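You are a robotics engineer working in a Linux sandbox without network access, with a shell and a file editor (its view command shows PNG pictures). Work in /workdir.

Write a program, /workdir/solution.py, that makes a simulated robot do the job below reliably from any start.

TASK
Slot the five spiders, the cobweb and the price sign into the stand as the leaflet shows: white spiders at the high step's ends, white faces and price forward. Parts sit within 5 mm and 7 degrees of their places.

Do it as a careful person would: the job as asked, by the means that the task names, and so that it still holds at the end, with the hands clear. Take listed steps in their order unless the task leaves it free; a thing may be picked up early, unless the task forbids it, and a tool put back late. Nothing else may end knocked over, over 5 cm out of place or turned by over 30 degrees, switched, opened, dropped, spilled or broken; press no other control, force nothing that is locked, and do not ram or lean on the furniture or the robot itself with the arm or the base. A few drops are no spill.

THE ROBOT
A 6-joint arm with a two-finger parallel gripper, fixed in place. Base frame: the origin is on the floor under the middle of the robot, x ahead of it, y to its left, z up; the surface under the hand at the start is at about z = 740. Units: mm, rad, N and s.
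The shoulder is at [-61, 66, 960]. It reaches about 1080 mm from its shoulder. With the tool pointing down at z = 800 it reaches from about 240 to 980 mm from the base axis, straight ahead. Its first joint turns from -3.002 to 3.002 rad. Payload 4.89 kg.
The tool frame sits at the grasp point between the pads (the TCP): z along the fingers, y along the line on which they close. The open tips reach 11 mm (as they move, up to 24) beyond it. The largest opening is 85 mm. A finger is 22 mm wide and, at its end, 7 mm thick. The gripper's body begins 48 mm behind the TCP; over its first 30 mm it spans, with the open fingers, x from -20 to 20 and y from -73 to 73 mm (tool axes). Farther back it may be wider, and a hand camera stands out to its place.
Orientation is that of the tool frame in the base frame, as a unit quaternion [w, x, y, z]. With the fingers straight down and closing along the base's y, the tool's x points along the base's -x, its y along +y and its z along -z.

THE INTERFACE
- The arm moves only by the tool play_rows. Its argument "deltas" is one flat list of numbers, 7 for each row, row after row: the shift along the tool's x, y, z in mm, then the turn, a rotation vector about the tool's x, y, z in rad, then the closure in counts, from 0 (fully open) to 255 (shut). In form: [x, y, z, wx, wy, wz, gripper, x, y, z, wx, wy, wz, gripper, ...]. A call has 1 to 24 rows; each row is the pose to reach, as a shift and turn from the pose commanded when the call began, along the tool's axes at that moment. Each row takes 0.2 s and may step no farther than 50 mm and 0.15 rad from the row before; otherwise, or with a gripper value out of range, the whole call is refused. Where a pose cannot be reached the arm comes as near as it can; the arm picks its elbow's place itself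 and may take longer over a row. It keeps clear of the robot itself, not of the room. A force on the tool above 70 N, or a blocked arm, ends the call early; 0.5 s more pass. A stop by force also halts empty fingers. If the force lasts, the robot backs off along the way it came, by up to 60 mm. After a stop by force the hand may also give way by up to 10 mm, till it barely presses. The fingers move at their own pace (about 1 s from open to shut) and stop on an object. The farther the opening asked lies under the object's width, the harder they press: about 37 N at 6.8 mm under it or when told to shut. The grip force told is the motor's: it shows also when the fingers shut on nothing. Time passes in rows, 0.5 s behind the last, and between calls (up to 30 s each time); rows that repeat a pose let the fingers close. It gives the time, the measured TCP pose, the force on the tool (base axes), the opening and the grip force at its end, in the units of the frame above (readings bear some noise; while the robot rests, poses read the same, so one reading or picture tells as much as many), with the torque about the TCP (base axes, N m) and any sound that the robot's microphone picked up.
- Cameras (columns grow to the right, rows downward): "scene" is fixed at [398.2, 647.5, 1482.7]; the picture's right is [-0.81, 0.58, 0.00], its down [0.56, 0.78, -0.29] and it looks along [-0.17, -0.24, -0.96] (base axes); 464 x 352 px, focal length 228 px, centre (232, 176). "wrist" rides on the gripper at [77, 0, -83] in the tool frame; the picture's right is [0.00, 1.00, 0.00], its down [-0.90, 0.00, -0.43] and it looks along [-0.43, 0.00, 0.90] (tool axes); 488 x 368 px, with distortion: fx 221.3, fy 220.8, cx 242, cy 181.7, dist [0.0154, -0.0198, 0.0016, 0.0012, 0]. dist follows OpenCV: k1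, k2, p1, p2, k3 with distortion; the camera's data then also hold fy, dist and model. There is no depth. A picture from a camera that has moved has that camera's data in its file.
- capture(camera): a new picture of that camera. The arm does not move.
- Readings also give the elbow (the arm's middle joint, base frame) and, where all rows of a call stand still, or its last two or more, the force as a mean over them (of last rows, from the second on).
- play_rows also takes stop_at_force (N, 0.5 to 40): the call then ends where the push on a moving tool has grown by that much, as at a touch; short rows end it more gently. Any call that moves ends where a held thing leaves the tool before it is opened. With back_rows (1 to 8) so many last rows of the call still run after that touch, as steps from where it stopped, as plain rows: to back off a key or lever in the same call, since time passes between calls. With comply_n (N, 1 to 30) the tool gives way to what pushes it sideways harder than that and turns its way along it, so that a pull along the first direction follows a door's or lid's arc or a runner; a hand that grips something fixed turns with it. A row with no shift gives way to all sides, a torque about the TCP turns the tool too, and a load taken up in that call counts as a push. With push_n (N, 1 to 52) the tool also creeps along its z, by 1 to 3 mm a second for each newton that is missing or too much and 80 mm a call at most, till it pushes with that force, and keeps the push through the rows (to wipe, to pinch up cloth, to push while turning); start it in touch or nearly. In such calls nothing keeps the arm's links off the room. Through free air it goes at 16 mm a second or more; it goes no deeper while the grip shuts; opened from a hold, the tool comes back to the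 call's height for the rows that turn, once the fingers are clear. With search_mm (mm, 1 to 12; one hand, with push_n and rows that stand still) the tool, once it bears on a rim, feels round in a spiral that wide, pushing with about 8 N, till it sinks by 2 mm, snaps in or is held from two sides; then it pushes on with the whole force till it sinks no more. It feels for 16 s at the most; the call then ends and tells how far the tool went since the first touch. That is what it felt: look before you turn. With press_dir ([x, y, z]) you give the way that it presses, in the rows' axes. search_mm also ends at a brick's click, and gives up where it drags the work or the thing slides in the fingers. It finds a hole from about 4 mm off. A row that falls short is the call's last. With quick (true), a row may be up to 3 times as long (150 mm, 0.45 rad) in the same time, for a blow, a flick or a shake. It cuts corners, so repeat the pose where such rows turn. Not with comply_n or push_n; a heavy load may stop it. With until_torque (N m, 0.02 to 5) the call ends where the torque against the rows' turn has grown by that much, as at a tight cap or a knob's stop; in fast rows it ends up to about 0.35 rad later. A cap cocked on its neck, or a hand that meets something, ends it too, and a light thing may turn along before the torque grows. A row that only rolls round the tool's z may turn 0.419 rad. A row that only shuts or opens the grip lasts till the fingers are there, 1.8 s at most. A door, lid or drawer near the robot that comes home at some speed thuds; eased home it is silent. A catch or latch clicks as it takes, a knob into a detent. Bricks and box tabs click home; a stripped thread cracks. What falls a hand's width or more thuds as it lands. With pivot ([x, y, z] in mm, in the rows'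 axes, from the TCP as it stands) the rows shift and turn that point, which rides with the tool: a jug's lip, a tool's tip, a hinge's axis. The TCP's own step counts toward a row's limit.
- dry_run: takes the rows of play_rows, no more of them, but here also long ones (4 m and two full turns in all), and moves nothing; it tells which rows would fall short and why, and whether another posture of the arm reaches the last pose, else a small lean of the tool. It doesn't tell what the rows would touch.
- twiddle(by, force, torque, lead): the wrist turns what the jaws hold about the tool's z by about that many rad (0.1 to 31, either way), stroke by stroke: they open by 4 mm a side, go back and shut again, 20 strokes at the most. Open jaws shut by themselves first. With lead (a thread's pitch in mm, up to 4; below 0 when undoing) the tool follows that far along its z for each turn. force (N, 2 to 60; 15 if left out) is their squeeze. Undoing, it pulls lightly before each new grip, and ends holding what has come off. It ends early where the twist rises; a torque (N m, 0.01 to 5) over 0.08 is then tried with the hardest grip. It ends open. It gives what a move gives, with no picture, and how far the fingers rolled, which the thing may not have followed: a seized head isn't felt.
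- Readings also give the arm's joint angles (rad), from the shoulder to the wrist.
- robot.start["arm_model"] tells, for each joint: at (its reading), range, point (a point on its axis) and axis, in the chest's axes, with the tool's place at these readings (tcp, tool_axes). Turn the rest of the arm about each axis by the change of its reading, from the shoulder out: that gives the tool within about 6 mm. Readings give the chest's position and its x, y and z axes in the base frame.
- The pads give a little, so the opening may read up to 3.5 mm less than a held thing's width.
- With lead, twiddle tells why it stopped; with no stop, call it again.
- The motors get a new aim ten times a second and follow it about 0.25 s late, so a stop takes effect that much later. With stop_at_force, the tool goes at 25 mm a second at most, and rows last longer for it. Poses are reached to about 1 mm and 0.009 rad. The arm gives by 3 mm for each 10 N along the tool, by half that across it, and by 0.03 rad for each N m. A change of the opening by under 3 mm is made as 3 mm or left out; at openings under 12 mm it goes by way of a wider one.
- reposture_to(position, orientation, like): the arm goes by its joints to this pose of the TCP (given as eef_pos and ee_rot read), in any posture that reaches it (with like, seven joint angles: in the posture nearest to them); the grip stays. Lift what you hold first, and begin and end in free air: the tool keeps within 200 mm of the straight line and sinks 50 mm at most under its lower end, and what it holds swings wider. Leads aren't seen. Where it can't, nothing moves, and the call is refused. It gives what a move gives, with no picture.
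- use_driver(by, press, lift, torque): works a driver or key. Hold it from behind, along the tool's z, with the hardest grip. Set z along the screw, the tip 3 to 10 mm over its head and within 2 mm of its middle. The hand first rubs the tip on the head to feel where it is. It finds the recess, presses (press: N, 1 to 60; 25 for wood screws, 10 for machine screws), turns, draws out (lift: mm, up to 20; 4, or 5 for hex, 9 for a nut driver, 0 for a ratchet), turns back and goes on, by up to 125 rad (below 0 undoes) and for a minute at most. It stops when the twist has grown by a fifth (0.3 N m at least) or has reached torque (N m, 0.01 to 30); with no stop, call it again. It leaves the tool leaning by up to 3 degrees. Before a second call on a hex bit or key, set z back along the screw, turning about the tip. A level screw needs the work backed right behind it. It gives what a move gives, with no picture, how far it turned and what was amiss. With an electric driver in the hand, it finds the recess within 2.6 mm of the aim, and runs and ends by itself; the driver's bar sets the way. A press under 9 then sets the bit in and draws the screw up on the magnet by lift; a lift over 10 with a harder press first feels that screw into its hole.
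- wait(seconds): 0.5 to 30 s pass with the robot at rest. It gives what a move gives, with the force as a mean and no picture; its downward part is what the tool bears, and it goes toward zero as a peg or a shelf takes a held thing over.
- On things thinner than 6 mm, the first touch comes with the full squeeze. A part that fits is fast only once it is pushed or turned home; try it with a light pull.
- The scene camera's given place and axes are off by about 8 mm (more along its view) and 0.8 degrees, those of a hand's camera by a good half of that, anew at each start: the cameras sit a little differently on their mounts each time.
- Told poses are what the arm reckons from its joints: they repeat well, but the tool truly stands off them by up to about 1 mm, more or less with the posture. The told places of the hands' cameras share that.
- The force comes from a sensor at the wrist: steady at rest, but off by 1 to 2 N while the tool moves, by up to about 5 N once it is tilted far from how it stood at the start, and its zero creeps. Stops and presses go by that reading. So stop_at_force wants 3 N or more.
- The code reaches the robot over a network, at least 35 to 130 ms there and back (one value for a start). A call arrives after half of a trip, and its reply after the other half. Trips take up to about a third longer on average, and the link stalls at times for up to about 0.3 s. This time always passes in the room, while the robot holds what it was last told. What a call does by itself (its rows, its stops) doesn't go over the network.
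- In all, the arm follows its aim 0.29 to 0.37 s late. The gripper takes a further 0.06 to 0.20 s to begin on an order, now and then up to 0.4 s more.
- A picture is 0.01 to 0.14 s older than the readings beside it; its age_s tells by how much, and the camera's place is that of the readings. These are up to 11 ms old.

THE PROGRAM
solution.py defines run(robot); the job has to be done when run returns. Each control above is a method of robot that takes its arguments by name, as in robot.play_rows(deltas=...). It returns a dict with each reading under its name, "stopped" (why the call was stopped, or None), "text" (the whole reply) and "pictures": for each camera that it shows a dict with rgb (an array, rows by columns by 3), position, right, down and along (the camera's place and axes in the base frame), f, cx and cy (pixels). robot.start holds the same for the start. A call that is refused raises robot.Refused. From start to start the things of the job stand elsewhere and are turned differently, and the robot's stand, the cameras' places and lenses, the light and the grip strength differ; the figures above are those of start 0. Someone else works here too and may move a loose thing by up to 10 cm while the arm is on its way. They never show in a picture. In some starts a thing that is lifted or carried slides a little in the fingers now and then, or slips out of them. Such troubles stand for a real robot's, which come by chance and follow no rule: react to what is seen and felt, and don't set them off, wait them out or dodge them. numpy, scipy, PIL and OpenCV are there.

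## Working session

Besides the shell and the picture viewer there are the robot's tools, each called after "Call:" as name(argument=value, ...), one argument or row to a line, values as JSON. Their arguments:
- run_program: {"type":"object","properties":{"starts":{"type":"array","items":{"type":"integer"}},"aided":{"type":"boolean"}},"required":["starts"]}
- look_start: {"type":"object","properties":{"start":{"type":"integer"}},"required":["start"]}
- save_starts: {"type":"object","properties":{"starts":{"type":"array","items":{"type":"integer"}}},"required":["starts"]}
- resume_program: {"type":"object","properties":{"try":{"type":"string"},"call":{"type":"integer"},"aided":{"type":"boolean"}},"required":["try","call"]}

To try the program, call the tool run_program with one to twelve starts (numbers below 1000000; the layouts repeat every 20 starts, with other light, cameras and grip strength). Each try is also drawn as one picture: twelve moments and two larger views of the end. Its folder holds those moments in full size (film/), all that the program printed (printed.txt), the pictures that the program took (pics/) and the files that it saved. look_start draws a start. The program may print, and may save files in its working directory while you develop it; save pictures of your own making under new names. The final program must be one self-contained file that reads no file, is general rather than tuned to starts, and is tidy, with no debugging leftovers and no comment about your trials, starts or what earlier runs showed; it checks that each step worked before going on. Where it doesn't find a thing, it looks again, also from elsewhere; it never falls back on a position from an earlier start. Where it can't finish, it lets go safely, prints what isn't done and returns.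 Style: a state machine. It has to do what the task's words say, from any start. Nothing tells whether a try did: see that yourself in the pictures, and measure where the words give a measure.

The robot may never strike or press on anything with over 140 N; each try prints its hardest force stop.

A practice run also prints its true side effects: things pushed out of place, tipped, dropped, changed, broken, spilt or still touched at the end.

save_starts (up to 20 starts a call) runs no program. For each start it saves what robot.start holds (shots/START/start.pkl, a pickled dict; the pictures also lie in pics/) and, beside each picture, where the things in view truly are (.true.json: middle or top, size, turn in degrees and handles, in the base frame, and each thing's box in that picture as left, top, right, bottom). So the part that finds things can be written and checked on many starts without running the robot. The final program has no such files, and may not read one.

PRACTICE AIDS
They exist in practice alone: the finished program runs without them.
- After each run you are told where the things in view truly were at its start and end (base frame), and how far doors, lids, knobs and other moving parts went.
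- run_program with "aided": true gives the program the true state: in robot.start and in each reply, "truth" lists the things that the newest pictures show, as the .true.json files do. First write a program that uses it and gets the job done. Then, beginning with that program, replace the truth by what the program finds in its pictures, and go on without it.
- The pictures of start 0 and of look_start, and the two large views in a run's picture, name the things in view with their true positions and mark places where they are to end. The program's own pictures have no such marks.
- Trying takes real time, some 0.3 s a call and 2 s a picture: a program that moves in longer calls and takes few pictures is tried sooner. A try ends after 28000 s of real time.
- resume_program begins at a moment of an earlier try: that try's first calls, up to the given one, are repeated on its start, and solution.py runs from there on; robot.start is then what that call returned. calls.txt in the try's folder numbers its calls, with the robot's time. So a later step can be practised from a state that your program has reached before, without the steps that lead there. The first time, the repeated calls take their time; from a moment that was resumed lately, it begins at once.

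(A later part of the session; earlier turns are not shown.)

Call:
run_program(
  starts=[1045,1048,1049,1050,1051,1052,1053,1054,1055,1056,1057,1058],
)

```text
start 1045: the program ran to its end; ended at 579 s after 332 calls; force stops 0; side effects: none; picture: runs/062_start1045/film.png
truly, at the start (base frame, mm): stepped display stand middle [331.0, 401.0, 772.0], turned -146.0 degrees; brown display spider middle [6.0, 639.0, 803.0], turned -44.0 degrees; brown display spider middle [448.0, 202.0, 803.0], turned -51.0 degrees; brown display spider middle [541.0, 278.0, 803.0], turned -51.0 degrees; white display spider middle [48.0, 682.0, 803.0], turned -44.0 degrees; white display spider middle [494.0, 240.0, 803.0], turned -51.0 degrees; cobweb cutout middle [88.0, 723.0, 836.0], turned -44.0 degrees; price sign middle [401.0, 165.0, 782.0], turned -51.0 degrees; spider and price board middle [471.0, 221.0, 751.0], turned -51.0 degrees; orange t-shirt middle [713.0, 415.0, 772.0], its own corners (two of the hem, then the upper outer ends) [[661.0, 356.0, 741.0], [705.0, 413.0, 741.0], [818.0, 381.0, 741.0], [620.0, 431.0, 741.0]], the middle of its top edge [788.0, 459.0, 745.0], 21% lying open; folded orange t-shirt middle [682.0, 67.0, 771.0], turned -44.0 degrees; folded orange t-shirt middle [686.0, 77.0, 750.0], turned -46.0 degrees
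truly, at the end (base frame, mm): stepped display stand middle [331.0, 401.0, 772.0], turned -146.0 degrees; brown display spider middle [394.0, 496.0, 799.0], turned -146.0 degrees; brown display spider middle [220.0, 376.0, 799.0], turned -146.0 degrees; brown display spider middle [340.0, 388.0, 844.0], turned -146.0 degrees; white display spider middle [225.0, 312.0, 844.0], turned -146.0 degrees; white display spider middle [453.0, 468.0, 844.0], turned -145.0 degrees; cobweb cutout middle [360.0, 360.0, 877.0], turned -146.0 degrees; price sign middle [307.0, 436.0, 778.0], turned -145.0 degrees; spider and cobweb board middle [27.0, 661.0, 751.0], turned -44.0 degrees; spider leaflet middle [504.0, 766.0, 873.0], turned -36.0 degrees; spider and price board middle [471.0, 222.0, 751.0], turned -51.0 degrees
All seven cut-outs are in their slots.

start 1048: the program ran to its end; ended at 616 s after 336 calls; force stops 0; side effects: none; picture: runs/062_start1048/film.png
truly, at the start (base frame, mm): stepped display stand middle [408.0, 556.0, 772.0], turned 78.0 degrees; brown display spider middle [172.0, 723.0, 803.0], turned -39.0 degrees; brown display spider middle [624.0, 228.0, 803.0], turned -54.0 degrees; brown display spider middle [722.0, 298.0, 803.0], turned -54.0 degrees; white display spider middle [210.0, 770.0, 803.0], turned -39.0 degrees; white display spider middle [673.0, 263.0, 803.0], turned -54.0 degrees; cobweb cutout middle [247.0, 814.0, 836.0], turned -39.0 degrees; price sign middle [575.0, 193.0, 782.0], turned -54.0 degrees
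truly, at the end (base frame, mm): stepped display stand middle [408.0, 556.0, 772.0], turned 78.0 degrees; brown display spider middle [394.0, 559.0, 844.0], turned 78.0 degrees; brown display spider middle [427.0, 445.0, 799.0], turned 78.0 degrees; brown display spider middle [470.0, 650.0, 799.0], turned 78.0 degrees; white display spider middle [365.0, 424.0, 844.0], turned 78.0 degrees; white display spider middle [422.0, 694.0, 844.0], turned 78.0 degrees; cobweb cutout middle [358.0, 566.0, 877.0], turned 78.0 degrees; price sign middle [449.0, 547.0, 778.0], turned 78.0 degrees; spider leaflet middle [673.0, 787.0, 873.0], turned -44.0 degrees; spider and price board middle [649.0, 246.0, 751.0], turned -54.0 degrees; orange t-shirt middle [890.0, 451.0, 772.0], its own corners (two of the hem, then the upper outer ends) [[838.0, 391.0, 741.0], [882.0, 449.0, 741.0], [994.0, 416.0, 741.0], [797.0, 466.0, 741.0]], the middle of its top edge [965.0, 494.0, 745.0], 21% lying open
All seven cut-outs are in their slots.

start 1049: the program ran to its end; ended at 582 s after 396 calls; force stops 0; side effects: none; picture: runs/062_start1049/film.png
truly, at the start (base frame, mm): stepped display stand middle [290.0, 418.0, 772.0], turned -6.0 degrees; brown display spider middle [6.0, 629.0, 803.0], turned -50.0 degrees; brown display spider middle [490.0, 163.0, 803.0], turned -47.0 degrees; brown display spider middle [577.0, 246.0, 803.0], turned -47.0 degrees; white display spider middle [52.0, 668.0, 803.0], turned -50.0 degrees; white display spider middle [533.0, 204.0, 803.0], turned -47.0 degrees; cobweb cutout middle [97.0, 705.0, 836.0], turned -50.0 degrees; price sign middle [446.0, 122.0, 782.0], turned -47.0 degrees; spider leaflet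 middle [489.0, 722.0, 873.0], turned -53.0 degrees; spider and cobweb board middle [29.0, 649.0, 751.0], turned -50.0 degrees
truly, at the end (base frame, mm): stepped display stand middle [290.0, 418.0, 772.0], turned -6.0 degrees; brown display spider middle [181.0, 388.0, 799.0], turned -6.0 degrees; brown display spider middle [292.0, 434.0, 844.0], turned -6.0 degrees; brown display spider middle [390.0, 365.0, 799.0], turned -6.0 degrees; white display spider middle [154.0, 447.0, 844.0], turned -6.0 degrees; white display spider middle [429.0, 417.0, 844.0], turned -6.0 degrees; cobweb cutout middle [296.0, 472.0, 877.0], turned -6.0 degrees; price sign middle [285.0, 377.0, 778.0], turned -6.0 degrees; spider and price board middle [511.0, 184.0, 751.0], turned -47.0 degrees
All seven cut-outs are in their slots.

start 1050: the program ran to its end; ended at 672 s after 378 calls; force stops 0; side effects: none; picture: runs/062_start1050/film.png
truly, at the start (base frame, mm): stepped display stand middle [476.0, 168.0, 772.0], turned -147.0 degrees; brown display spider middle [396.0, 519.0, 803.0], turned -94.0 degrees; brown display spider middle [456.0, -189.0, 803.0], turned -71.0 degrees; brown display spider middle [569.0, -150.0, 803.0], turned -71.0 degrees; white display spider middle [455.0, 515.0, 803.0], turned -94.0 degrees; white display spider middle [512.0, -169.0, 803.0], turned -71.0 degrees; cobweb cutout middle [513.0, 511.0, 836.0], turned -94.0 degrees; price sign middle [399.0, -208.0, 782.0], turned -71.0 degrees; spider leaflet middle [816.0, 175.0, 873.0], turned -95.0 degrees; spider and cobweb board middle [425.0, 517.0, 751.0], turned -94.0 degrees
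truly, at the end (base frame, mm): stepped display stand middle [476.0, 168.0, 772.0], turned -147.0 degrees; brown display spider middle [483.0, 156.0, 844.0], turned -147.0 degrees; brown display spider middle [365.0, 146.0, 799.0], turned -147.0 degrees; brown display spider middle [541.0, 261.0, 799.0], turned -147.0 degrees; white display spider middle [599.0, 232.0, 844.0], turned -147.0 degrees; white display spider middle [368.0, 81.0, 844.0], turned -147.0 degrees; cobweb cutout middle [507.0, 120.0, 877.0], turned -147.0 degrees; price sign middle [453.0, 203.0, 778.0], turned -146.0 degrees; spider and cobweb board middle [428.0, 517.0, 751.0], turned -94.0 degrees; spider leaflet middle [816.0, 175.0, 873.0], turned -95.0 degrees
carry: it slipped out of the fingers
All seven cut-outs are in their slots.

start 1051: the program ran to its end; ended at 873 s after 501 calls; force stops 0; side effects: none; picture: runs/062_start1051/film.png
truly, at the start (base frame, mm): stepped display stand middle [561.0, 499.0, 772.0], turned -39.0 degrees; brown display spider middle [212.0, 619.0, 803.0], turned -28.0 degrees; brown display spider middle [742.0, 184.0, 803.0], turned -39.0 degrees; brown display spider middle [818.0, 278.0, 803.0], turned -39.0 degrees; white display spider middle [240.0, 672.0, 803.0], turned -28.0 degrees; white display spider middle [780.0, 231.0, 803.0], turned -39.0 degrees; cobweb cutout middle [267.0, 723.0, 836.0], turned -28.0 degrees; price sign middle [705.0, 138.0, 782.0], turned -39.0 degrees; spider and price board middle [761.0, 208.0, 751.0], turned -39.0 degrees
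truly, at the end (base frame, mm): stepped display stand middle [561.0, 499.0, 772.0], turned -39.0 degrees; brown display spider middle [569.0, 510.0, 844.0], turned -39.0 degrees; brown display spider middle [453.0, 532.0, 799.0], turned -39.0 degrees; brown display spider middle [616.0, 401.0, 799.0], turned -39.0 degrees; white display spider middle [462.0, 596.0, 844.0], turned -39.0 degrees; white display spider middle [677.0, 424.0, 844.0], turned -39.0 degrees; cobweb cutout middle [595.0, 541.0, 877.0], turned -39.0 degrees; price sign middle [535.0, 466.0, 778.0], turned -39.0 degrees; spider and price board middle [763.0, 210.0, 751.0], turned -39.0 degrees; spider leaflet middle [774.0, 677.0, 873.0], turned -63.0 degrees; spider and cobweb board middle [227.0, 648.0, 751.0], turned -29.0 degrees
carry: it slipped out of the fingers
lay_down: it slipped out of the fingers
All seven cut-outs are in their slots.

start 1052: the program ran to its end; ended at 599 s after 320 calls; force stops 0; side effects: none; picture: runs/062_start1052/film.png
truly, at the start (base frame, mm): stepped display stand middle [387.0, 426.0, 772.0], turned -172.0 degrees; brown display spider middle [151.0, 647.0, 803.0], turned -57.0 degrees; brown display spider middle [553.0, 150.0, 803.0], turned -74.0 degrees; brown display spider middle [668.0, 183.0, 803.0], turned -74.0 degrees; white display spider middle [201.0, 680.0, 803.0], turned -57.0 degrees; white display spider middle [611.0, 166.0, 803.0], turned -74.0 degrees; cobweb cutout middle [249.0, 711.0, 836.0], turned -57.0 degrees; price sign middle [495.0, 133.0, 782.0], turned -74.0 degrees; spider and cobweb board middle [176.0, 663.0, 751.0], turned -57.0 degrees
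truly, at the end (base frame, mm): stepped display stand middle [387.0, 426.0, 772.0], turned -172.0 degrees; brown display spider middle [485.0, 482.0, 799.0], turned -172.0 degrees; brown display spider middle [389.0, 412.0, 844.0], turned -172.0 degrees; brown display spider middle [277.0, 453.0, 799.0], turned -172.0 degrees; white display spider middle [252.0, 393.0, 844.0], turned -172.0 degrees; white display spider middle [526.0, 431.0, 844.0], turned -172.0 degrees; cobweb cutout middle [395.0, 372.0, 877.0], turned -172.0 degrees; price sign middle [381.0, 467.0, 778.0], turned -172.0 degrees; spider leaflet middle [603.0, 719.0, 873.0], turned -38.0 degrees; spider and cobweb board middle [177.0, 664.0, 751.0], turned -57.0 degrees
All seven cut-outs are in their slots.

start 1053: the program ran to its end; ended at 570 s after 326 calls; force stops 0; side effects: none; picture: runs/062_start1053/film.png
truly, at the start (base frame, mm): stepped display stand middle [324.0, 506.0, 772.0], turned -40.0 degrees; brown display spider middle [60.0, 690.0, 803.0], turned -36.0 degrees; brown display spider middle [558.0, 220.0, 803.0], turned -52.0 degrees; brown display spider middle [653.0, 293.0, 803.0], turned -52.0 degrees; white display spider middle [96.0, 739.0, 803.0], turned -36.0 degrees; white display spider middle [605.0, 256.0, 803.0], turned -52.0 degrees; cobweb cutout middle [130.0, 785.0, 836.0], turned -36.0 degrees; price sign middle [510.0, 183.0, 782.0], turned -52.0 degrees; spider and cobweb board middle [78.0, 715.0, 751.0], turned -36.0 degrees
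truly, at the end (base frame, mm): stepped display stand middle [324.0, 506.0, 772.0], turned -40.0 degrees; brown display spider middle [333.0, 516.0, 844.0], turned -40.0 degrees; brown display spider middle [217.0, 541.0, 799.0], turned -40.0 degrees; brown display spider middle [377.0, 406.0, 799.0], turned -40.0 degrees; white display spider middle [228.0, 605.0, 844.0], turned -40.0 degrees; white display spider middle [439.0, 427.0, 844.0], turned -41.0 degrees; cobweb cutout middle [359.0, 547.0, 877.0], turned -40.0 degrees; price sign middle [297.0, 474.0, 778.0], turned -40.0 degrees; spider and cobweb board middle [78.0, 715.0, 751.0], turned -36.0 degrees; spider leaflet middle [561.0, 702.0, 873.0], turned -36.0 degrees; spider and price board middle [581.0, 238.0, 751.0], turned -53.0 degrees
All seven cut-outs are in their slots.

start 1054: the program ran to its end; ended at 529 s after 308 calls; force stops 0; side effects: none; picture: runs/062_start1054/film.png
truly, at the start (base frame, mm): stepped display stand middle [378.0, 347.0, 772.0], turned 53.0 degrees; brown display spider middle [107.0, 618.0, 803.0], turned -55.0 degrees; brown display spider middle [518.0, 168.0, 803.0], turned -70.0 degrees; brown display spider middle [631.0, 208.0, 803.0], turned -70.0 degrees; white display spider middle [156.0, 653.0, 803.0], turned -55.0 degrees; white display spider middle [574.0, 188.0, 803.0], turned -70.0 degrees; cobweb cutout middle [203.0, 686.0, 836.0], turned -55.0 degrees; price sign middle [461.0, 148.0, 782.0], turned -70.0 degrees; spider and cobweb board middle [132.0, 636.0, 751.0], turned -55.0 degrees
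truly, at the end (base frame, mm): stepped display stand middle [378.0, 347.0, 772.0], turned 53.0 degrees; brown display spider middle [474.0, 406.0, 799.0], turned 54.0 degrees; brown display spider middle [367.0, 355.0, 844.0], turned 53.0 degrees; brown display spider middle [349.0, 237.0, 799.0], turned 53.0 degrees; white display spider middle [449.0, 466.0, 844.0], turned 53.0 degrees; white display spider middle [284.0, 244.0, 844.0], turned 53.0 degrees; cobweb cutout middle [332.0, 381.0, 877.0], turned 53.0 degrees; price sign middle [411.0, 322.0, 778.0], turned 53.0 degrees; spider and price board middle [544.0, 177.0, 751.0], turned -70.0 degrees; orange t-shirt middle [784.0, 345.0, 772.0], its own corners (two of the hem, then the upper outer ends) [[731.0, 285.0, 741.0], [776.0, 343.0, 741.0], [888.0, 310.0, 741.0], [691.0, 360.0, 741.0]], the middle of its top edge [859.0, 388.0, 745.0], 21% lying open; spider leaflet middle [584.0, 686.0, 873.0], turned -41.0 degrees
All seven cut-outs are in their slots.

start 1055: the program ran to its end; ended at 573 s after 333 calls; force stops 0; side effects: none; picture: runs/062_start1055/film.png
truly, at the start (base frame, mm): stepped display stand middle [385.0, 470.0, 772.0], turned 12.0 degrees; brown display spider middle [161.0, 645.0, 803.0], turned -46.0 degrees; brown display spider middle [635.0, 225.0, 803.0], turned -43.0 degrees; brown display spider middle [717.0, 313.0, 803.0], turned -43.0 degrees; white display spider middle [204.0, 687.0, 803.0], turned -46.0 degrees; white display spider middle [676.0, 269.0, 803.0], turned -43.0 degrees; cobweb cutout middle [245.0, 727.0, 836.0], turned -46.0 degrees; price sign middle [594.0, 182.0, 782.0], turned -43.0 degrees; spider and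 cobweb board middle [182.0, 666.0, 751.0], turned -46.0 degrees; dust cap middle [124.0, 845.0, 760.0], turned -45.0 degrees; spacer ring middle [74.0, 894.0, 764.0], turned -45.0 degrees; focus lens middle [170.0, 891.0, 763.0], turned -45.0 degrees; seal ring middle [120.0, 940.0, 763.0], turned -45.0 degrees; lens parts board middle [145.0, 916.0, 751.0], turned -45.0 degrees
truly, at the end (base frame, mm): stepped display stand middle [385.0, 470.0, 772.0], turned 12.0 degrees; brown display spider middle [497.0, 450.0, 799.0], turned 12.0 degrees; brown display spider middle [382.0, 486.0, 844.0], turned 12.0 degrees; brown display spider middle [291.0, 408.0, 799.0], turned 12.0 degrees; white display spider middle [247.0, 456.0, 844.0], turned 12.0 degrees; white display spider middle [517.0, 512.0, 844.0], turned 12.0 degrees; cobweb cutout middle [374.0, 526.0, 877.0], turned 12.0 degrees; price sign middle [394.0, 429.0, 778.0], turned 12.0 degrees; spider and price board middle [656.0, 247.0, 751.0], turned -43.0 degrees; spider and cobweb board middle [182.0, 666.0, 751.0], turned -46.0 degrees
All seven cut-outs are in their slots.

start 1056: the program ran to its end; ended at 748 s after 439 calls; force stops 0; side effects: none; picture: runs/062_start1056/film.png
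truly, at the start (base frame, mm): stepped display stand middle [313.0, 383.0, 772.0], turned -36.0 degrees; brown display spider middle [52.0, 608.0, 803.0], turned -48.0 degrees; brown display spider middle [513.0, 141.0, 803.0], turned -48.0 degrees; brown display spider middle [602.0, 220.0, 803.0], turned -48.0 degrees; white display spider middle [97.0, 648.0, 803.0], turned -48.0 degrees; white display spider middle [557.0, 180.0, 803.0], turned -48.0 degrees; cobweb cutout middle [140.0, 687.0, 836.0], turned -48.0 degrees; price sign middle [468.0, 101.0, 782.0], turned -48.0 degrees; spider and cobweb board middle [75.0, 628.0, 751.0], turned -48.0 degrees
truly, at the end (base frame, mm): stepped display stand middle [313.0, 383.0, 772.0], turned -36.0 degrees; brown display spider middle [203.0, 412.0, 799.0], turned 144.0 degrees; brown display spider middle [322.0, 396.0, 844.0], turned -36.0 degrees; brown display spider middle [372.0, 287.0, 799.0], turned -37.0 degrees; white display spider middle [210.0, 476.0, 844.0], turned -36.0 degrees; white display spider middle [432.0, 313.0, 844.0], turned -36.0 degrees; cobweb cutout middle [345.0, 427.0, 877.0], turned -37.0 degrees; price sign middle [288.0, 350.0, 778.0], turned -36.0 degrees; spider and price board middle [537.0, 162.0, 751.0], turned -48.0 degrees; spider leaflet middle [486.0, 591.0, 873.0], turned -53.0 degrees; spider and cobweb board middle [75.0, 629.0, 751.0], turned -48.0 degrees
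carry: it slipped out of the fingers
carry: it slipped out of the fingers
All seven cut-outs are in their slots.

start 1057: the program ran to its end; ended at 598 s after 336 calls; force stops 0; side effects: none; picture: runs/062_start1057/film.png
truly, at the start (base frame, mm): stepped display stand middle [358.0, 520.0, 772.0], turned -48.0 degrees; brown display spider middle [78.0, 704.0, 803.0], turned -31.0 degrees; brown display spider middle [539.0, 240.0, 803.0], turned -47.0 degrees; brown display spider middle [627.0, 323.0, 803.0], turned -47.0 degrees; white display spider middle [108.0, 756.0, 803.0], turned -31.0 degrees; white display spider middle [583.0, 281.0, 803.0], turned -47.0 degrees; cobweb cutout middle [138.0, 805.0, 836.0], turned -31.0 degrees; price sign middle [496.0, 199.0, 782.0], turned -47.0 degrees; spider and cobweb board middle [93.0, 730.0, 751.0], turned -31.0 degrees; dust cap middle [18.0, 880.0, 760.0], turned -45.0 degrees
truly, at the end (base frame, mm): stepped display stand middle [358.0, 520.0, 772.0], turned -48.0 degrees; brown display spider middle [370.0, 531.0, 844.0], turned -48.0 degrees; brown display spider middle [398.0, 414.0, 799.0], turned -48.0 degrees; brown display spider middle [257.0, 569.0, 799.0], turned -48.0 degrees; white display spider middle [276.0, 631.0, 844.0], turned -48.0 degrees; white display spider middle [461.0, 427.0, 844.0], turned -47.0 degrees; cobweb cutout middle [399.0, 556.0, 877.0], turned -48.0 degrees; price sign middle [327.0, 492.0, 778.0], turned -48.0 degrees; spider and price board middle [561.0, 260.0, 751.0], turned -47.0 degrees; spider and cobweb board middle [91.0, 728.0, 751.0], turned -31.0 degrees; spider leaflet middle [479.0, 788.0, 873.0], turned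 -32.0 degrees
All seven cut-outs are in their slots.

start 1058: the program ran to its end; ended at 632 s after 354 calls; force stops 0; side effects: none; picture: runs/062_start1058/film.png
truly, at the start (base frame, mm): stepped display stand middle [380.0, 492.0, 772.0], turned 68.0 degrees; brown display spider middle [128.0, 691.0, 803.0], turned -71.0 degrees; brown display spider middle [558.0, 253.0, 803.0], turned -53.0 degrees; brown display spider middle [654.0, 325.0, 803.0], turned -53.0 degrees; white display spider middle [185.0, 710.0, 803.0], turned -71.0 degrees; white display spider middle [606.0, 289.0, 803.0], turned -53.0 degrees; cobweb cutout middle [240.0, 729.0, 836.0], turned -71.0 degrees; price sign middle [510.0, 217.0, 782.0], turned -53.0 degrees; spider and cobweb board middle [157.0, 701.0, 751.0], turned -71.0 degrees
truly, at the end (base frame, mm): stepped display stand middle [380.0, 492.0, 772.0], turned 68.0 degrees; brown display spider middle [366.0, 498.0, 844.0], turned 68.0 degrees; brown display spider middle [379.0, 378.0, 799.0], turned 68.0 degrees; brown display spider middle [459.0, 573.0, 799.0], turned 68.0 degrees; white display spider middle [315.0, 369.0, 844.0], turned 67.0 degrees; white display spider middle [420.0, 625.0, 844.0], turned 67.0 degrees; cobweb cutout middle [327.0, 513.0, 877.0], turned 68.0 degrees; price sign middle [419.0, 475.0, 778.0], turned 67.0 degrees; spider and price board middle [581.0, 271.0, 751.0], turned -53.0 degrees; spider leaflet middle [645.0, 725.0, 873.0], turned -43.0 degrees; orange t-shirt middle [855.0, 415.0, 772.0], its own corners (two of the hem, then the upper outer ends) [[802.0, 356.0, 741.0], [847.0, 413.0, 741.0], [959.0, 381.0, 741.0], [762.0, 431.0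, 741.0]], the middle of its top edge [930.0, 459.0, 745.0], 21% lying open
All seven cut-outs are in their slots.
```

Call:
run_program(
  starts=[1059,1060,1061,1062,1063,1064,1065,1066,1067,1068,1069,1070],
)

```text
start 1059: the program ran to its end; ended at 565 s after 344 calls; force stops 0; side effects: none; picture: runs/063_start1059/film.png
truly, at the start (base frame, mm): stepped display stand middle [351.0, 427.0, 772.0], turned -7.0 degrees; brown display spider middle [118.0, 643.0, 803.0], turned -51.0 degrees; brown display spider middle [574.0, 174.0, 803.0], turned -47.0 degrees; brown display spider middle [662.0, 256.0, 803.0], turned -47.0 degrees; white display spider middle [164.0, 681.0, 803.0], turned -51.0 degrees; white display spider middle [618.0, 215.0, 803.0], turned -47.0 degrees; cobweb cutout middle [209.0, 717.0, 836.0], turned -51.0 degrees; price sign middle [530.0, 133.0, 782.0], turned -47.0 degrees; spider and price board middle [596.0, 195.0, 751.0], turned -47.0 degrees; folded orange t-shirt middle [788.0, 32.0, 771.0], turned -44.0 degrees; folded orange t-shirt middle [792.0, 42.0, 750.0], turned -46.0 degrees
truly, at the end (base frame, mm): stepped display stand middle [351.0, 427.0, 772.0], turned -7.0 degrees; brown display spider middle [241.0, 399.0, 799.0], turned -7.0 degrees; brown display spider middle [450.0, 372.0, 799.0], turned -7.0 degrees; brown display spider middle [353.0, 443.0, 844.0], turned -7.0 degrees; white display spider middle [215.0, 459.0, 844.0], turned -7.0 degrees; white display spider middle [489.0, 424.0, 844.0], turned -7.0 degrees; cobweb cutout middle [357.0, 481.0, 877.0], turned -7.0 degrees; price sign middle [346.0, 386.0, 778.0], turned -7.0 degrees; spider and price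 board middle [597.0, 196.0, 751.0], turned -47.0 degrees
All seven cut-outs are in their slots.

start 1060: the program ran to its end; ended at 752 s after 439 calls; force stops 0; side effects: none; picture: runs/063_start1060/film.png
truly, at the start (base frame, mm): stepped display stand middle [332.0, 474.0, 772.0], turned 124.0 degrees; brown display spider middle [18.0, 661.0, 803.0], turned -40.0 degrees; brown display spider middle [517.0, 192.0, 803.0], turned -54.0 degrees; brown display spider middle [614.0, 262.0, 803.0], turned -54.0 degrees; white display spider middle [56.0, 707.0, 803.0], turned -40.0 degrees; white display spider middle [565.0, 227.0, 803.0], turned -54.0 degrees; cobweb cutout middle [93.0, 751.0, 836.0], turned -40.0 degrees; price sign middle [468.0, 157.0, 782.0], turned -54.0 degrees; spider and cobweb board middle [37.0, 684.0, 751.0], turned -40.0 degrees
truly, at the end (base frame, mm): stepped display stand middle [332.0, 474.0, 772.0], turned 124.0 degrees; brown display spider middle [321.0, 467.0, 844.0], turned 124.0 degrees; brown display spider middle [426.0, 410.0, 799.0], turned 124.0 degrees; brown display spider middle [309.0, 585.0, 799.0], turned 124.0 degrees; white display spider middle [244.0, 581.0, 844.0], turned 124.0 degrees; white display spider middle [398.0, 352.0, 844.0], turned 124.0 degrees; cobweb cutout middle [290.0, 446.0, 877.0], turned 124.0 degrees; price sign middle [368.0, 498.0, 778.0], turned 124.0 degrees; spider leaflet middle [526.0, 704.0, 873.0], turned -66.0 degrees; orange t-shirt middle [749.0, 380.0, 772.0], its own corners (two of the hem, then the upper outer ends) [[696.0, 321.0, 741.0], [741.0, 378.0, 741.0], [853.0, 345.0, 741.0], [656.0, 396.0, 741.0]], the middle of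 its top edge [824.0, 423.0, 745.0], 21% lying open; spider and price board middle [543.0, 211.0, 751.0], turned -54.0 degrees
carry: it slipped out of the fingers
All seven cut-outs are in their slots.

start 1061: the program ran to its end; ended at 601 s after 323 calls; force stops 0; side effects: none; picture: runs/063_start1061/film.png
truly, at the start (base frame, mm): stepped display stand middle [389.0, 326.0, 772.0], turned 128.0 degrees; brown display spider middle [120.0, 530.0, 803.0], turned -44.0 degrees; brown display spider middle [599.0, 53.0, 803.0], turned -60.0 degrees; brown display spider middle [702.0, 114.0, 803.0], turned -60.0 degrees; white display spider middle [161.0, 573.0, 803.0], turned -44.0 degrees; white display spider middle [651.0, 84.0, 803.0], turned -60.0 degrees; cobweb cutout middle [202.0, 614.0, 836.0], turned -44.0 degrees; price sign middle [547.0, 23.0, 782.0], turned -60.0 degrees; spider and cobweb board middle [141.0, 551.0, 751.0], turned -44.0 degrees; spider leaflet middle [588.0, 496.0, 873.0], turned -52.0 degrees; dust cap middle [53.0, 704.0, 760.0], turned -45.0 degrees; focus lens middle [99.0, 750.0, 763.0], turned -45.0 degrees
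truly, at the end (base frame, mm): stepped display stand middle [389.0, 326.0, 772.0], turned 128.0 degrees; brown display spider middle [379.0, 317.0, 844.0], turned 128.0 degrees; brown display spider middle [487.0, 269.0, 799.0], turned 128.0 degrees; brown display spider middle [358.0, 434.0, 799.0], turned 128.0 degrees; white display spider middle [293.0, 425.0, 844.0], turned 128.0 degrees; white display spider middle [464.0, 209.0, 844.0], turned 128.0 degrees; cobweb cutout middle [347.0, 292.0, 877.0], turned 129.0 degrees; price sign middle [422.0, 352.0, 778.0], turned 128.0 degrees; spider leaflet middle [588.0, 496.0, 873.0], turned -52.0 degrees; spider and price board middle [623.0, 68.0, 751.0], turned -60.0 degrees; orange t-shirt middle [819.0, 239.0, 772.0], its own corners (two of the hem, then the upper outer ends) [[767.0, 179.0, 741.0], [812.0, 236.0, 741.0], [924.0, 204.0, 741.0], [726.0, 254.0, 741.0]], the middle of its top edge [894.0, 282.0, 745.0], 21% lying open; spider and cobweb board middle [139.0, 550.0, 751.0], turned -44.0 degrees
All seven cut-outs are in their slots.

start 1062: the program ran to its end; ended at 1161 s after 569 calls; force stops 0; side effects: none; picture: runs/063_start1062/film.png
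truly, at the start (base frame, mm): stepped display stand middle [395.0, 618.0, 772.0], turned -34.0 degrees; brown display spider middle [116.0, 786.0, 803.0], turned -42.0 degrees; brown display spider middle [605.0, 314.0, 803.0], turned -45.0 degrees; brown display spider middle [690.0, 399.0, 803.0], turned -45.0 degrees; white display spider middle [156.0, 831.0, 803.0], turned -42.0 degrees; white display spider middle [647.0, 357.0, 803.0], turned -45.0 degrees; cobweb cutout middle [194.0, 874.0, 836.0], turned -42.0 degrees; price sign middle [563.0, 272.0, 782.0], turned -45.0 degrees; spider and cobweb board middle [136.0, 809.0, 751.0], turned -42.0 degrees
truly, at the end (base frame, mm): stepped display stand middle [395.0, 618.0, 772.0], turned -34.0 degrees; brown display spider middle [403.0, 630.0, 844.0], turned -34.0 degrees; brown display spider middle [284.0, 642.0, 799.0], turned -34.0 degrees; brown display spider middle [458.0, 524.0, 799.0], turned -34.0 degrees; white display spider middle [289.0, 707.0, 844.0], turned -34.0 degrees; white display spider middle [517.0, 552.0, 844.0], turned -34.0 degrees; cobweb cutout middle [427.0, 665.0, 877.0], turned 146.0 degrees; price sign middle [371.0, 583.0, 778.0], turned -34.0 degrees; spider and cobweb board middle [135.0, 808.0, 751.0], turned -41.0 degrees; spider and price board middle [626.0, 335.0, 751.0], turned -45.0 degrees; spider leaflet middle [578.0, 843.0, 873.0], turned -31.0 degrees
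carry: it slipped out of the fingers
search: the dropped cobweb was not found
carry: it slipped out of the fingers
All seven cut-outs are in their slots.

start 1063: the program ran to its end; ended at 521 s after 314 calls; force stops 0; side effects: none; picture: runs/063_start1063/film.png
truly, at the start (base frame, mm): stepped display stand middle [335.0, 406.0, 772.0], turned 42.0 degrees; brown display spider middle [22.0, 604.0, 803.0], turned -41.0 degrees; brown display spider middle [526.0, 149.0, 803.0], turned -42.0 degrees; brown display spider middle [606.0, 239.0, 803.0], turned -42.0 degrees; white display spider middle [61.0, 649.0, 803.0], turned -41.0 degrees; white display spider middle [566.0, 194.0, 803.0], turned -42.0 degrees; cobweb cutout middle [99.0, 693.0, 836.0], turned -41.0 degrees; price sign middle [486.0, 105.0, 782.0], turned -42.0 degrees
truly, at the end (base frame, mm): stepped display stand middle [335.0, 406.0, 772.0], turned 42.0 degrees; brown display spider middle [441.0, 445.0, 799.0], turned 42.0 degrees; brown display spider middle [284.0, 305.0, 799.0], turned 42.0 degrees; brown display spider middle [324.0, 418.0, 844.0], turned 42.0 degrees; white display spider middle [428.0, 509.0, 844.0], turned 42.0 degrees; white display spider middle [223.0, 325.0, 844.0], turned 42.0 degrees; cobweb cutout middle [301.0, 444.0, 877.0], turned 42.0 degrees; price sign middle [363.0, 375.0, 778.0], turned 42.0 degrees; spider and price board middle [547.0, 173.0, 751.0], turned -42.0 degrees; orange t-shirt middle [784.0, 345.0, 772.0], its own corners (two of the hem, then the upper outer ends) [[731.0, 285.0, 741.0], [776.0, 343.0, 741.0], [888.0, 310.0, 741.0], [691.0, 360.0, 741.0]], the middle of its top edge [859.0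, 388.0, 745.0], 21% lying open; spider leaflet middle [613.0, 688.0, 873.0], turned -50.0 degrees
All seven cut-outs are in their slots.

start 1064: the program ran to its end; ended at 670 s after 394 calls; force stops 0; side effects: none; picture: runs/063_start1064/film.png
truly, at the start (base frame, mm): stepped display stand middle [395.0, 449.0, 772.0], turned -43.0 degrees; brown display spider middle [54.0, 630.0, 803.0], turned -46.0 degrees; brown display spider middle [532.0, 124.0, 803.0], turned -60.0 degrees; brown display spider middle [635.0, 185.0, 803.0], turned -60.0 degrees; white display spider middle [97.0, 671.0, 803.0], turned -46.0 degrees; white display spider middle [583.0, 154.0, 803.0], turned -60.0 degrees; cobweb cutout middle [139.0, 711.0, 836.0], turned -46.0 degrees; price sign middle [480.0, 93.0, 782.0], turned -60.0 degrees; spider and cobweb board middle [75.0, 650.0, 751.0], turned -46.0 degrees
truly, at the end (base frame, mm): stepped display stand middle [395.0, 449.0, 772.0], turned -43.0 degrees; brown display spider middle [289.0, 489.0, 799.0], turned -43.0 degrees; brown display spider middle [444.0, 348.0, 799.0], turned -43.0 degrees; brown display spider middle [404.0, 460.0, 844.0], turned -43.0 degrees; white display spider middle [302.0, 553.0, 844.0], turned -42.0 degrees; white display spider middle [506.0, 366.0, 844.0], turned -42.0 degrees; cobweb cutout middle [431.0, 489.0, 877.0], turned -43.0 degrees; price sign middle [366.0, 418.0, 778.0], turned -43.0 degrees; spider and price board middle [556.0, 138.0, 751.0], turned -60.0 degrees; spider leaflet middle [590.0, 656.0, 873.0], turned -35.0 degrees; spider and cobweb board middle [74.0, 649.0, 751.0], turned -46.0 degrees
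All seven cut-outs are in their slots.

start 1065: the program ran to its end; ended at 1553 s after 864 calls; force stops 0; side effects: none; picture: runs/063_start1065/film.png
truly, at the start (base frame, mm): stepped display stand middle [331.0, 401.0, 772.0], turned -146.0 degrees; brown display spider middle [6.0, 639.0, 803.0], turned -44.0 degrees; brown display spider middle [448.0, 202.0, 803.0], turned -51.0 degrees; brown display spider middle [541.0, 278.0, 803.0], turned -51.0 degrees; white display spider middle [48.0, 682.0, 803.0], turned -44.0 degrees; white display spider middle [494.0, 240.0, 803.0], turned -51.0 degrees; cobweb cutout middle [88.0, 723.0, 836.0], turned -44.0 degrees; price sign middle [401.0, 165.0, 782.0], turned -51.0 degrees; spider and price board middle [471.0, 221.0, 751.0], turned -51.0 degrees
truly, at the end (base frame, mm): stepped display stand middle [331.0, 401.0, 772.0], turned -146.0 degrees; brown display spider middle [394.0, 496.0, 799.0], turned -146.0 degrees; brown display spider middle [220.0, 377.0, 799.0], turned -145.0 degrees; brown display spider middle [339.0, 390.0, 844.0], turned -145.0 degrees; white display spider middle [225.0, 312.0, 844.0], turned -146.0 degrees; white display spider middle [453.0, 468.0, 844.0], turned -146.0 degrees; cobweb cutout middle [362.0, 357.0, 877.0], turned -146.0 degrees; price sign middle [307.0, 436.0, 778.0], turned -146.0 degrees; spider and cobweb board middle [27.0, 661.0, 751.0], turned -44.0 degrees; spider leaflet middle [504.0, 766.0, 873.0], turned -36.0 degrees; spider and price board middle [473.0, 221.0, 751.0], turned -51.0 degrees
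carry: it slipped out of the fingers
stand_up: it slipped out of the fingers
pinch: it slipped out of the fingers
pinch: it slipped out of the fingers
pinch: it slipped out of the fingers
All seven cut-outs are in their slots.

start 1066: the program ran to its end; ended at 578 s after 320 calls; force stops 0; side effects: none; picture: runs/063_start1066/film.png
truly, at the start (base frame, mm): stepped display stand middle [510.0, 456.0, 772.0], turned -48.0 degrees; brown display spider middle [227.0, 631.0, 803.0], turned -32.0 degrees; brown display spider middle [663.0, 117.0, 803.0], turned -44.0 degrees; brown display spider middle [747.0, 203.0, 803.0], turned -44.0 degrees; white display spider middle [259.0, 681.0, 803.0], turned -32.0 degrees; white display spider middle [705.0, 160.0, 803.0], turned -44.0 degrees; cobweb cutout middle [290.0, 730.0, 836.0], turned -32.0 degrees; price sign middle [621.0, 74.0, 782.0], turned -44.0 degrees
truly, at the end (base frame, mm): stepped display stand middle [510.0, 456.0, 772.0], turned -48.0 degrees; brown display spider middle [409.0, 506.0, 799.0], turned -48.0 degrees; brown display spider middle [548.0, 349.0, 799.0], turned -48.0 degrees; brown display spider middle [520.0, 465.0, 844.0], turned -48.0 degrees; white display spider middle [429.0, 568.0, 844.0], turned -48.0 degrees; white display spider middle [612.0, 362.0, 844.0], turned -48.0 degrees; cobweb cutout middle [550.0, 491.0, 877.0], turned -48.0 degrees; price sign middle [478.0, 428.0, 778.0], turned -48.0 degrees; spider and cobweb board middle [243.0, 656.0, 751.0], turned -32.0 degrees; spider and price board middle [684.0, 139.0, 751.0], turned -44.0 degrees; spider leaflet middle [745.0, 660.0, 873.0], turned -32.0 degrees
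All seven cut-outs are in their slots.

start 1067: the program ran to its end; ended at 585 s after 349 calls; force stops 0; side effects: none; picture: runs/063_start1067/film.png
truly, at the start (base frame, mm): stepped display stand middle [410.0, 505.0, 772.0], turned 102.0 degrees; brown display spider middle [158.0, 706.0, 803.0], turned -40.0 degrees; brown display spider middle [621.0, 185.0, 803.0], turned -47.0 degrees; brown display spider middle [708.0, 267.0, 803.0], turned -47.0 degrees; white display spider middle [196.0, 752.0, 803.0], turned -40.0 degrees; white display spider middle [665.0, 226.0, 803.0], turned -47.0 degrees; cobweb cutout middle [233.0, 797.0, 836.0], turned -40.0 degrees; price sign middle [578.0, 144.0, 782.0], turned -47.0 degrees; spider and cobweb board middle [177.0, 729.0, 751.0], turned -40.0 degrees; dust cap middle [88.0, 880.0, 760.0], turned -45.0 degrees; focus lens middle [134.0, 926.0, 763.0], turned -45.0 degrees
truly, at the end (base frame, mm): stepped display stand middle [410.0, 505.0, 772.0], turned 102.0 degrees; brown display spider middle [397.0, 502.0, 844.0], turned 102.0 degrees; brown display spider middle [429.0, 617.0, 799.0], turned 102.0 degrees; brown display spider middle [473.0, 411.0, 799.0], turned 102.0 degrees; white display spider middle [368.0, 637.0, 844.0], turned 102.0 degrees; white display spider middle [426.0, 367.0, 844.0], turned 102.0 degrees; cobweb cutout middle [355.0, 493.0, 877.0], turned 102.0 degrees; price sign middle [451.0, 514.0, 778.0], turned 102.0 degrees; spider leaflet middle [650.0, 752.0, 873.0], turned -52.0 degrees; orange t-shirt middle [855.0, 415.0, 772.0], its own corners (two of the hem, then the upper outer ends) [[802.0, 356.0, 741.0], [847.0, 413.0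, 741.0], [959.0, 381.0, 741.0], [762.0, 431.0, 741.0]], the middle of its top edge [930.0, 459.0, 745.0], 21% lying open
All seven cut-outs are in their slots.

start 1068: the program ran to its end; ended at 586 s after 325 calls; force stops 0; side effects: none; picture: runs/063_start1068/film.png
truly, at the start (base frame, mm): stepped display stand middle [408.0, 556.0, 772.0], turned 78.0 degrees; brown display spider middle [172.0, 723.0, 803.0], turned -39.0 degrees; brown display spider middle [624.0, 228.0, 803.0], turned -54.0 degrees; brown display spider middle [722.0, 298.0, 803.0], turned -54.0 degrees; white display spider middle [210.0, 770.0, 803.0], turned -39.0 degrees; white display spider middle [673.0, 263.0, 803.0], turned -54.0 degrees; cobweb cutout middle [247.0, 814.0, 836.0], turned -39.0 degrees; price sign middle [575.0, 193.0, 782.0], turned -54.0 degrees; spider and cobweb board middle [191.0, 746.0, 751.0], turned -39.0 degrees
truly, at the end (base frame, mm): stepped display stand middle [408.0, 556.0, 772.0], turned 78.0 degrees; brown display spider middle [394.0, 559.0, 844.0], turned 78.0 degrees; brown display spider middle [427.0, 445.0, 799.0], turned 78.0 degrees; brown display spider middle [470.0, 650.0, 799.0], turned 78.0 degrees; white display spider middle [365.0, 424.0, 844.0], turned 78.0 degrees; white display spider middle [422.0, 694.0, 844.0], turned 78.0 degrees; cobweb cutout middle [355.0, 567.0, 877.0], turned 78.0 degrees; price sign middle [449.0, 547.0, 778.0], turned 78.0 degrees; spider leaflet middle [673.0, 787.0, 873.0], turned -44.0 degrees; spider and price board middle [650.0, 247.0, 751.0], turned -54.0 degrees; orange t-shirt middle [890.0, 451.0, 772.0], its own corners (two of the hem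, then the upper outer ends) [[838.0, 391.0, 741.0], [882.0, 449.0, 741.0], [994.0, 416.0, 741.0], [797.0, 466.0, 741.0]], the middle of its top edge [965.0, 494.0, 745.0], 21% lying open
All seven cut-outs are in their slots.

start 1069: the program ran to its end; ended at 567 s after 381 calls; force stops 0; side effects: none; picture: runs/063_start1069/film.png
truly, at the start (base frame, mm): stepped display stand middle [290.0, 418.0, 772.0], turned -6.0 degrees; brown display spider middle [6.0, 629.0, 803.0], turned -50.0 degrees; brown display spider middle [490.0, 163.0, 803.0], turned -47.0 degrees; brown display spider middle [577.0, 246.0, 803.0], turned -47.0 degrees; white display spider middle [52.0, 668.0, 803.0], turned -50.0 degrees; white display spider middle [533.0, 204.0, 803.0], turned -47.0 degrees; cobweb cutout middle [97.0, 705.0, 836.0], turned -50.0 degrees; price sign middle [446.0, 122.0, 782.0], turned -47.0 degrees; spider leaflet middle [489.0, 722.0, 873.0], turned -53.0 degrees; spider and price board middle [511.0, 184.0, 751.0], turned -47.0 degrees; orange t-shirt middle [749.0, 380.0, 772.0], its own corners (two of the hem, then the upper outer ends) [[696.0, 321.0, 741.0], [741.0, 378.0, 741.0], [853.0, 345.0, 741.0], [656.0, 396.0, 741.0]], the middle of its top edge [824.0, 423.0, 745.0], 21% lying open
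truly, at the end (base frame, mm): stepped display stand middle [290.0, 418.0, 772.0], turned -6.0 degrees; brown display spider middle [181.0, 388.0, 799.0], turned -6.0 degrees; brown display spider middle [291.0, 432.0, 844.0], turned -6.0 degrees; brown display spider middle [390.0, 365.0, 799.0], turned -6.0 degrees; white display spider middle [155.0, 447.0, 844.0], turned -6.0 degrees; white display spider middle [429.0, 417.0, 844.0], turned -6.0 degrees; cobweb cutout middle [296.0, 472.0, 877.0], turned -6.0 degrees; price sign middle [285.0, 376.0, 778.0], turned -6.0 degrees; spider and price board middle [512.0, 184.0, 751.0], turned -47.0 degrees
All seven cut-outs are in their slots.

start 1070: the program ran to its end; ended at 649 s after 387 calls; force stops 0; side effects: none; picture: runs/063_start1070/film.png
truly, at the start (base frame, mm): stepped display stand middle [476.0, 168.0, 772.0], turned -147.0 degrees; brown display spider middle [396.0, 519.0, 803.0], turned -94.0 degrees; brown display spider middle [456.0, -189.0, 803.0], turned -71.0 degrees; brown display spider middle [569.0, -150.0, 803.0], turned -71.0 degrees; white display spider middle [455.0, 515.0, 803.0], turned -94.0 degrees; white display spider middle [512.0, -169.0, 803.0], turned -71.0 degrees; cobweb cutout middle [513.0, 511.0, 836.0], turned -94.0 degrees; price sign middle [399.0, -208.0, 782.0], turned -71.0 degrees; spider and cobweb board middle [425.0, 517.0, 751.0], turned -94.0 degrees; dust cap middle [535.0, 660.0, 760.0], turned -90.0 degrees; spacer ring middle [535.0, 730.0, 764.0], turned -90.0 degrees; focus lens middle [600.0, 660.0, 763.0], turned -90.0 degrees; lens parts board middle [600.0, 695.0, 751.0], turned -90.0 degrees; air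 nozzle middle [665.0, 660.0, 775.0], turned -90.0 degrees; lens tube middle [665.0, 730.0, 775.0], turned -90.0 degrees
truly, at the end (base frame, mm): stepped display stand middle [476.0, 168.0, 772.0], turned -147.0 degrees; brown display spider middle [484.0, 156.0, 844.0], turned -147.0 degrees; brown display spider middle [365.0, 145.0, 799.0], turned -147.0 degrees; brown display spider middle [541.0, 260.0, 799.0], turned -147.0 degrees; white display spider middle [599.0, 232.0, 844.0], turned -147.0 degrees; white display spider middle [368.0, 81.0, 844.0], turned -147.0 degrees; cobweb cutout middle [505.0, 123.0, 877.0], turned -147.0 degrees; price sign middle [453.0, 203.0, 778.0], turned -146.0 degrees; spider and cobweb board middle [425.0, 517.0, 751.0], turned -94.0 degrees; spider leaflet middle [816.0, 175.0, 873.0], turned -95.0 degrees
carry: it slipped out of the fingers
All seven cut-outs are in their slots.
```

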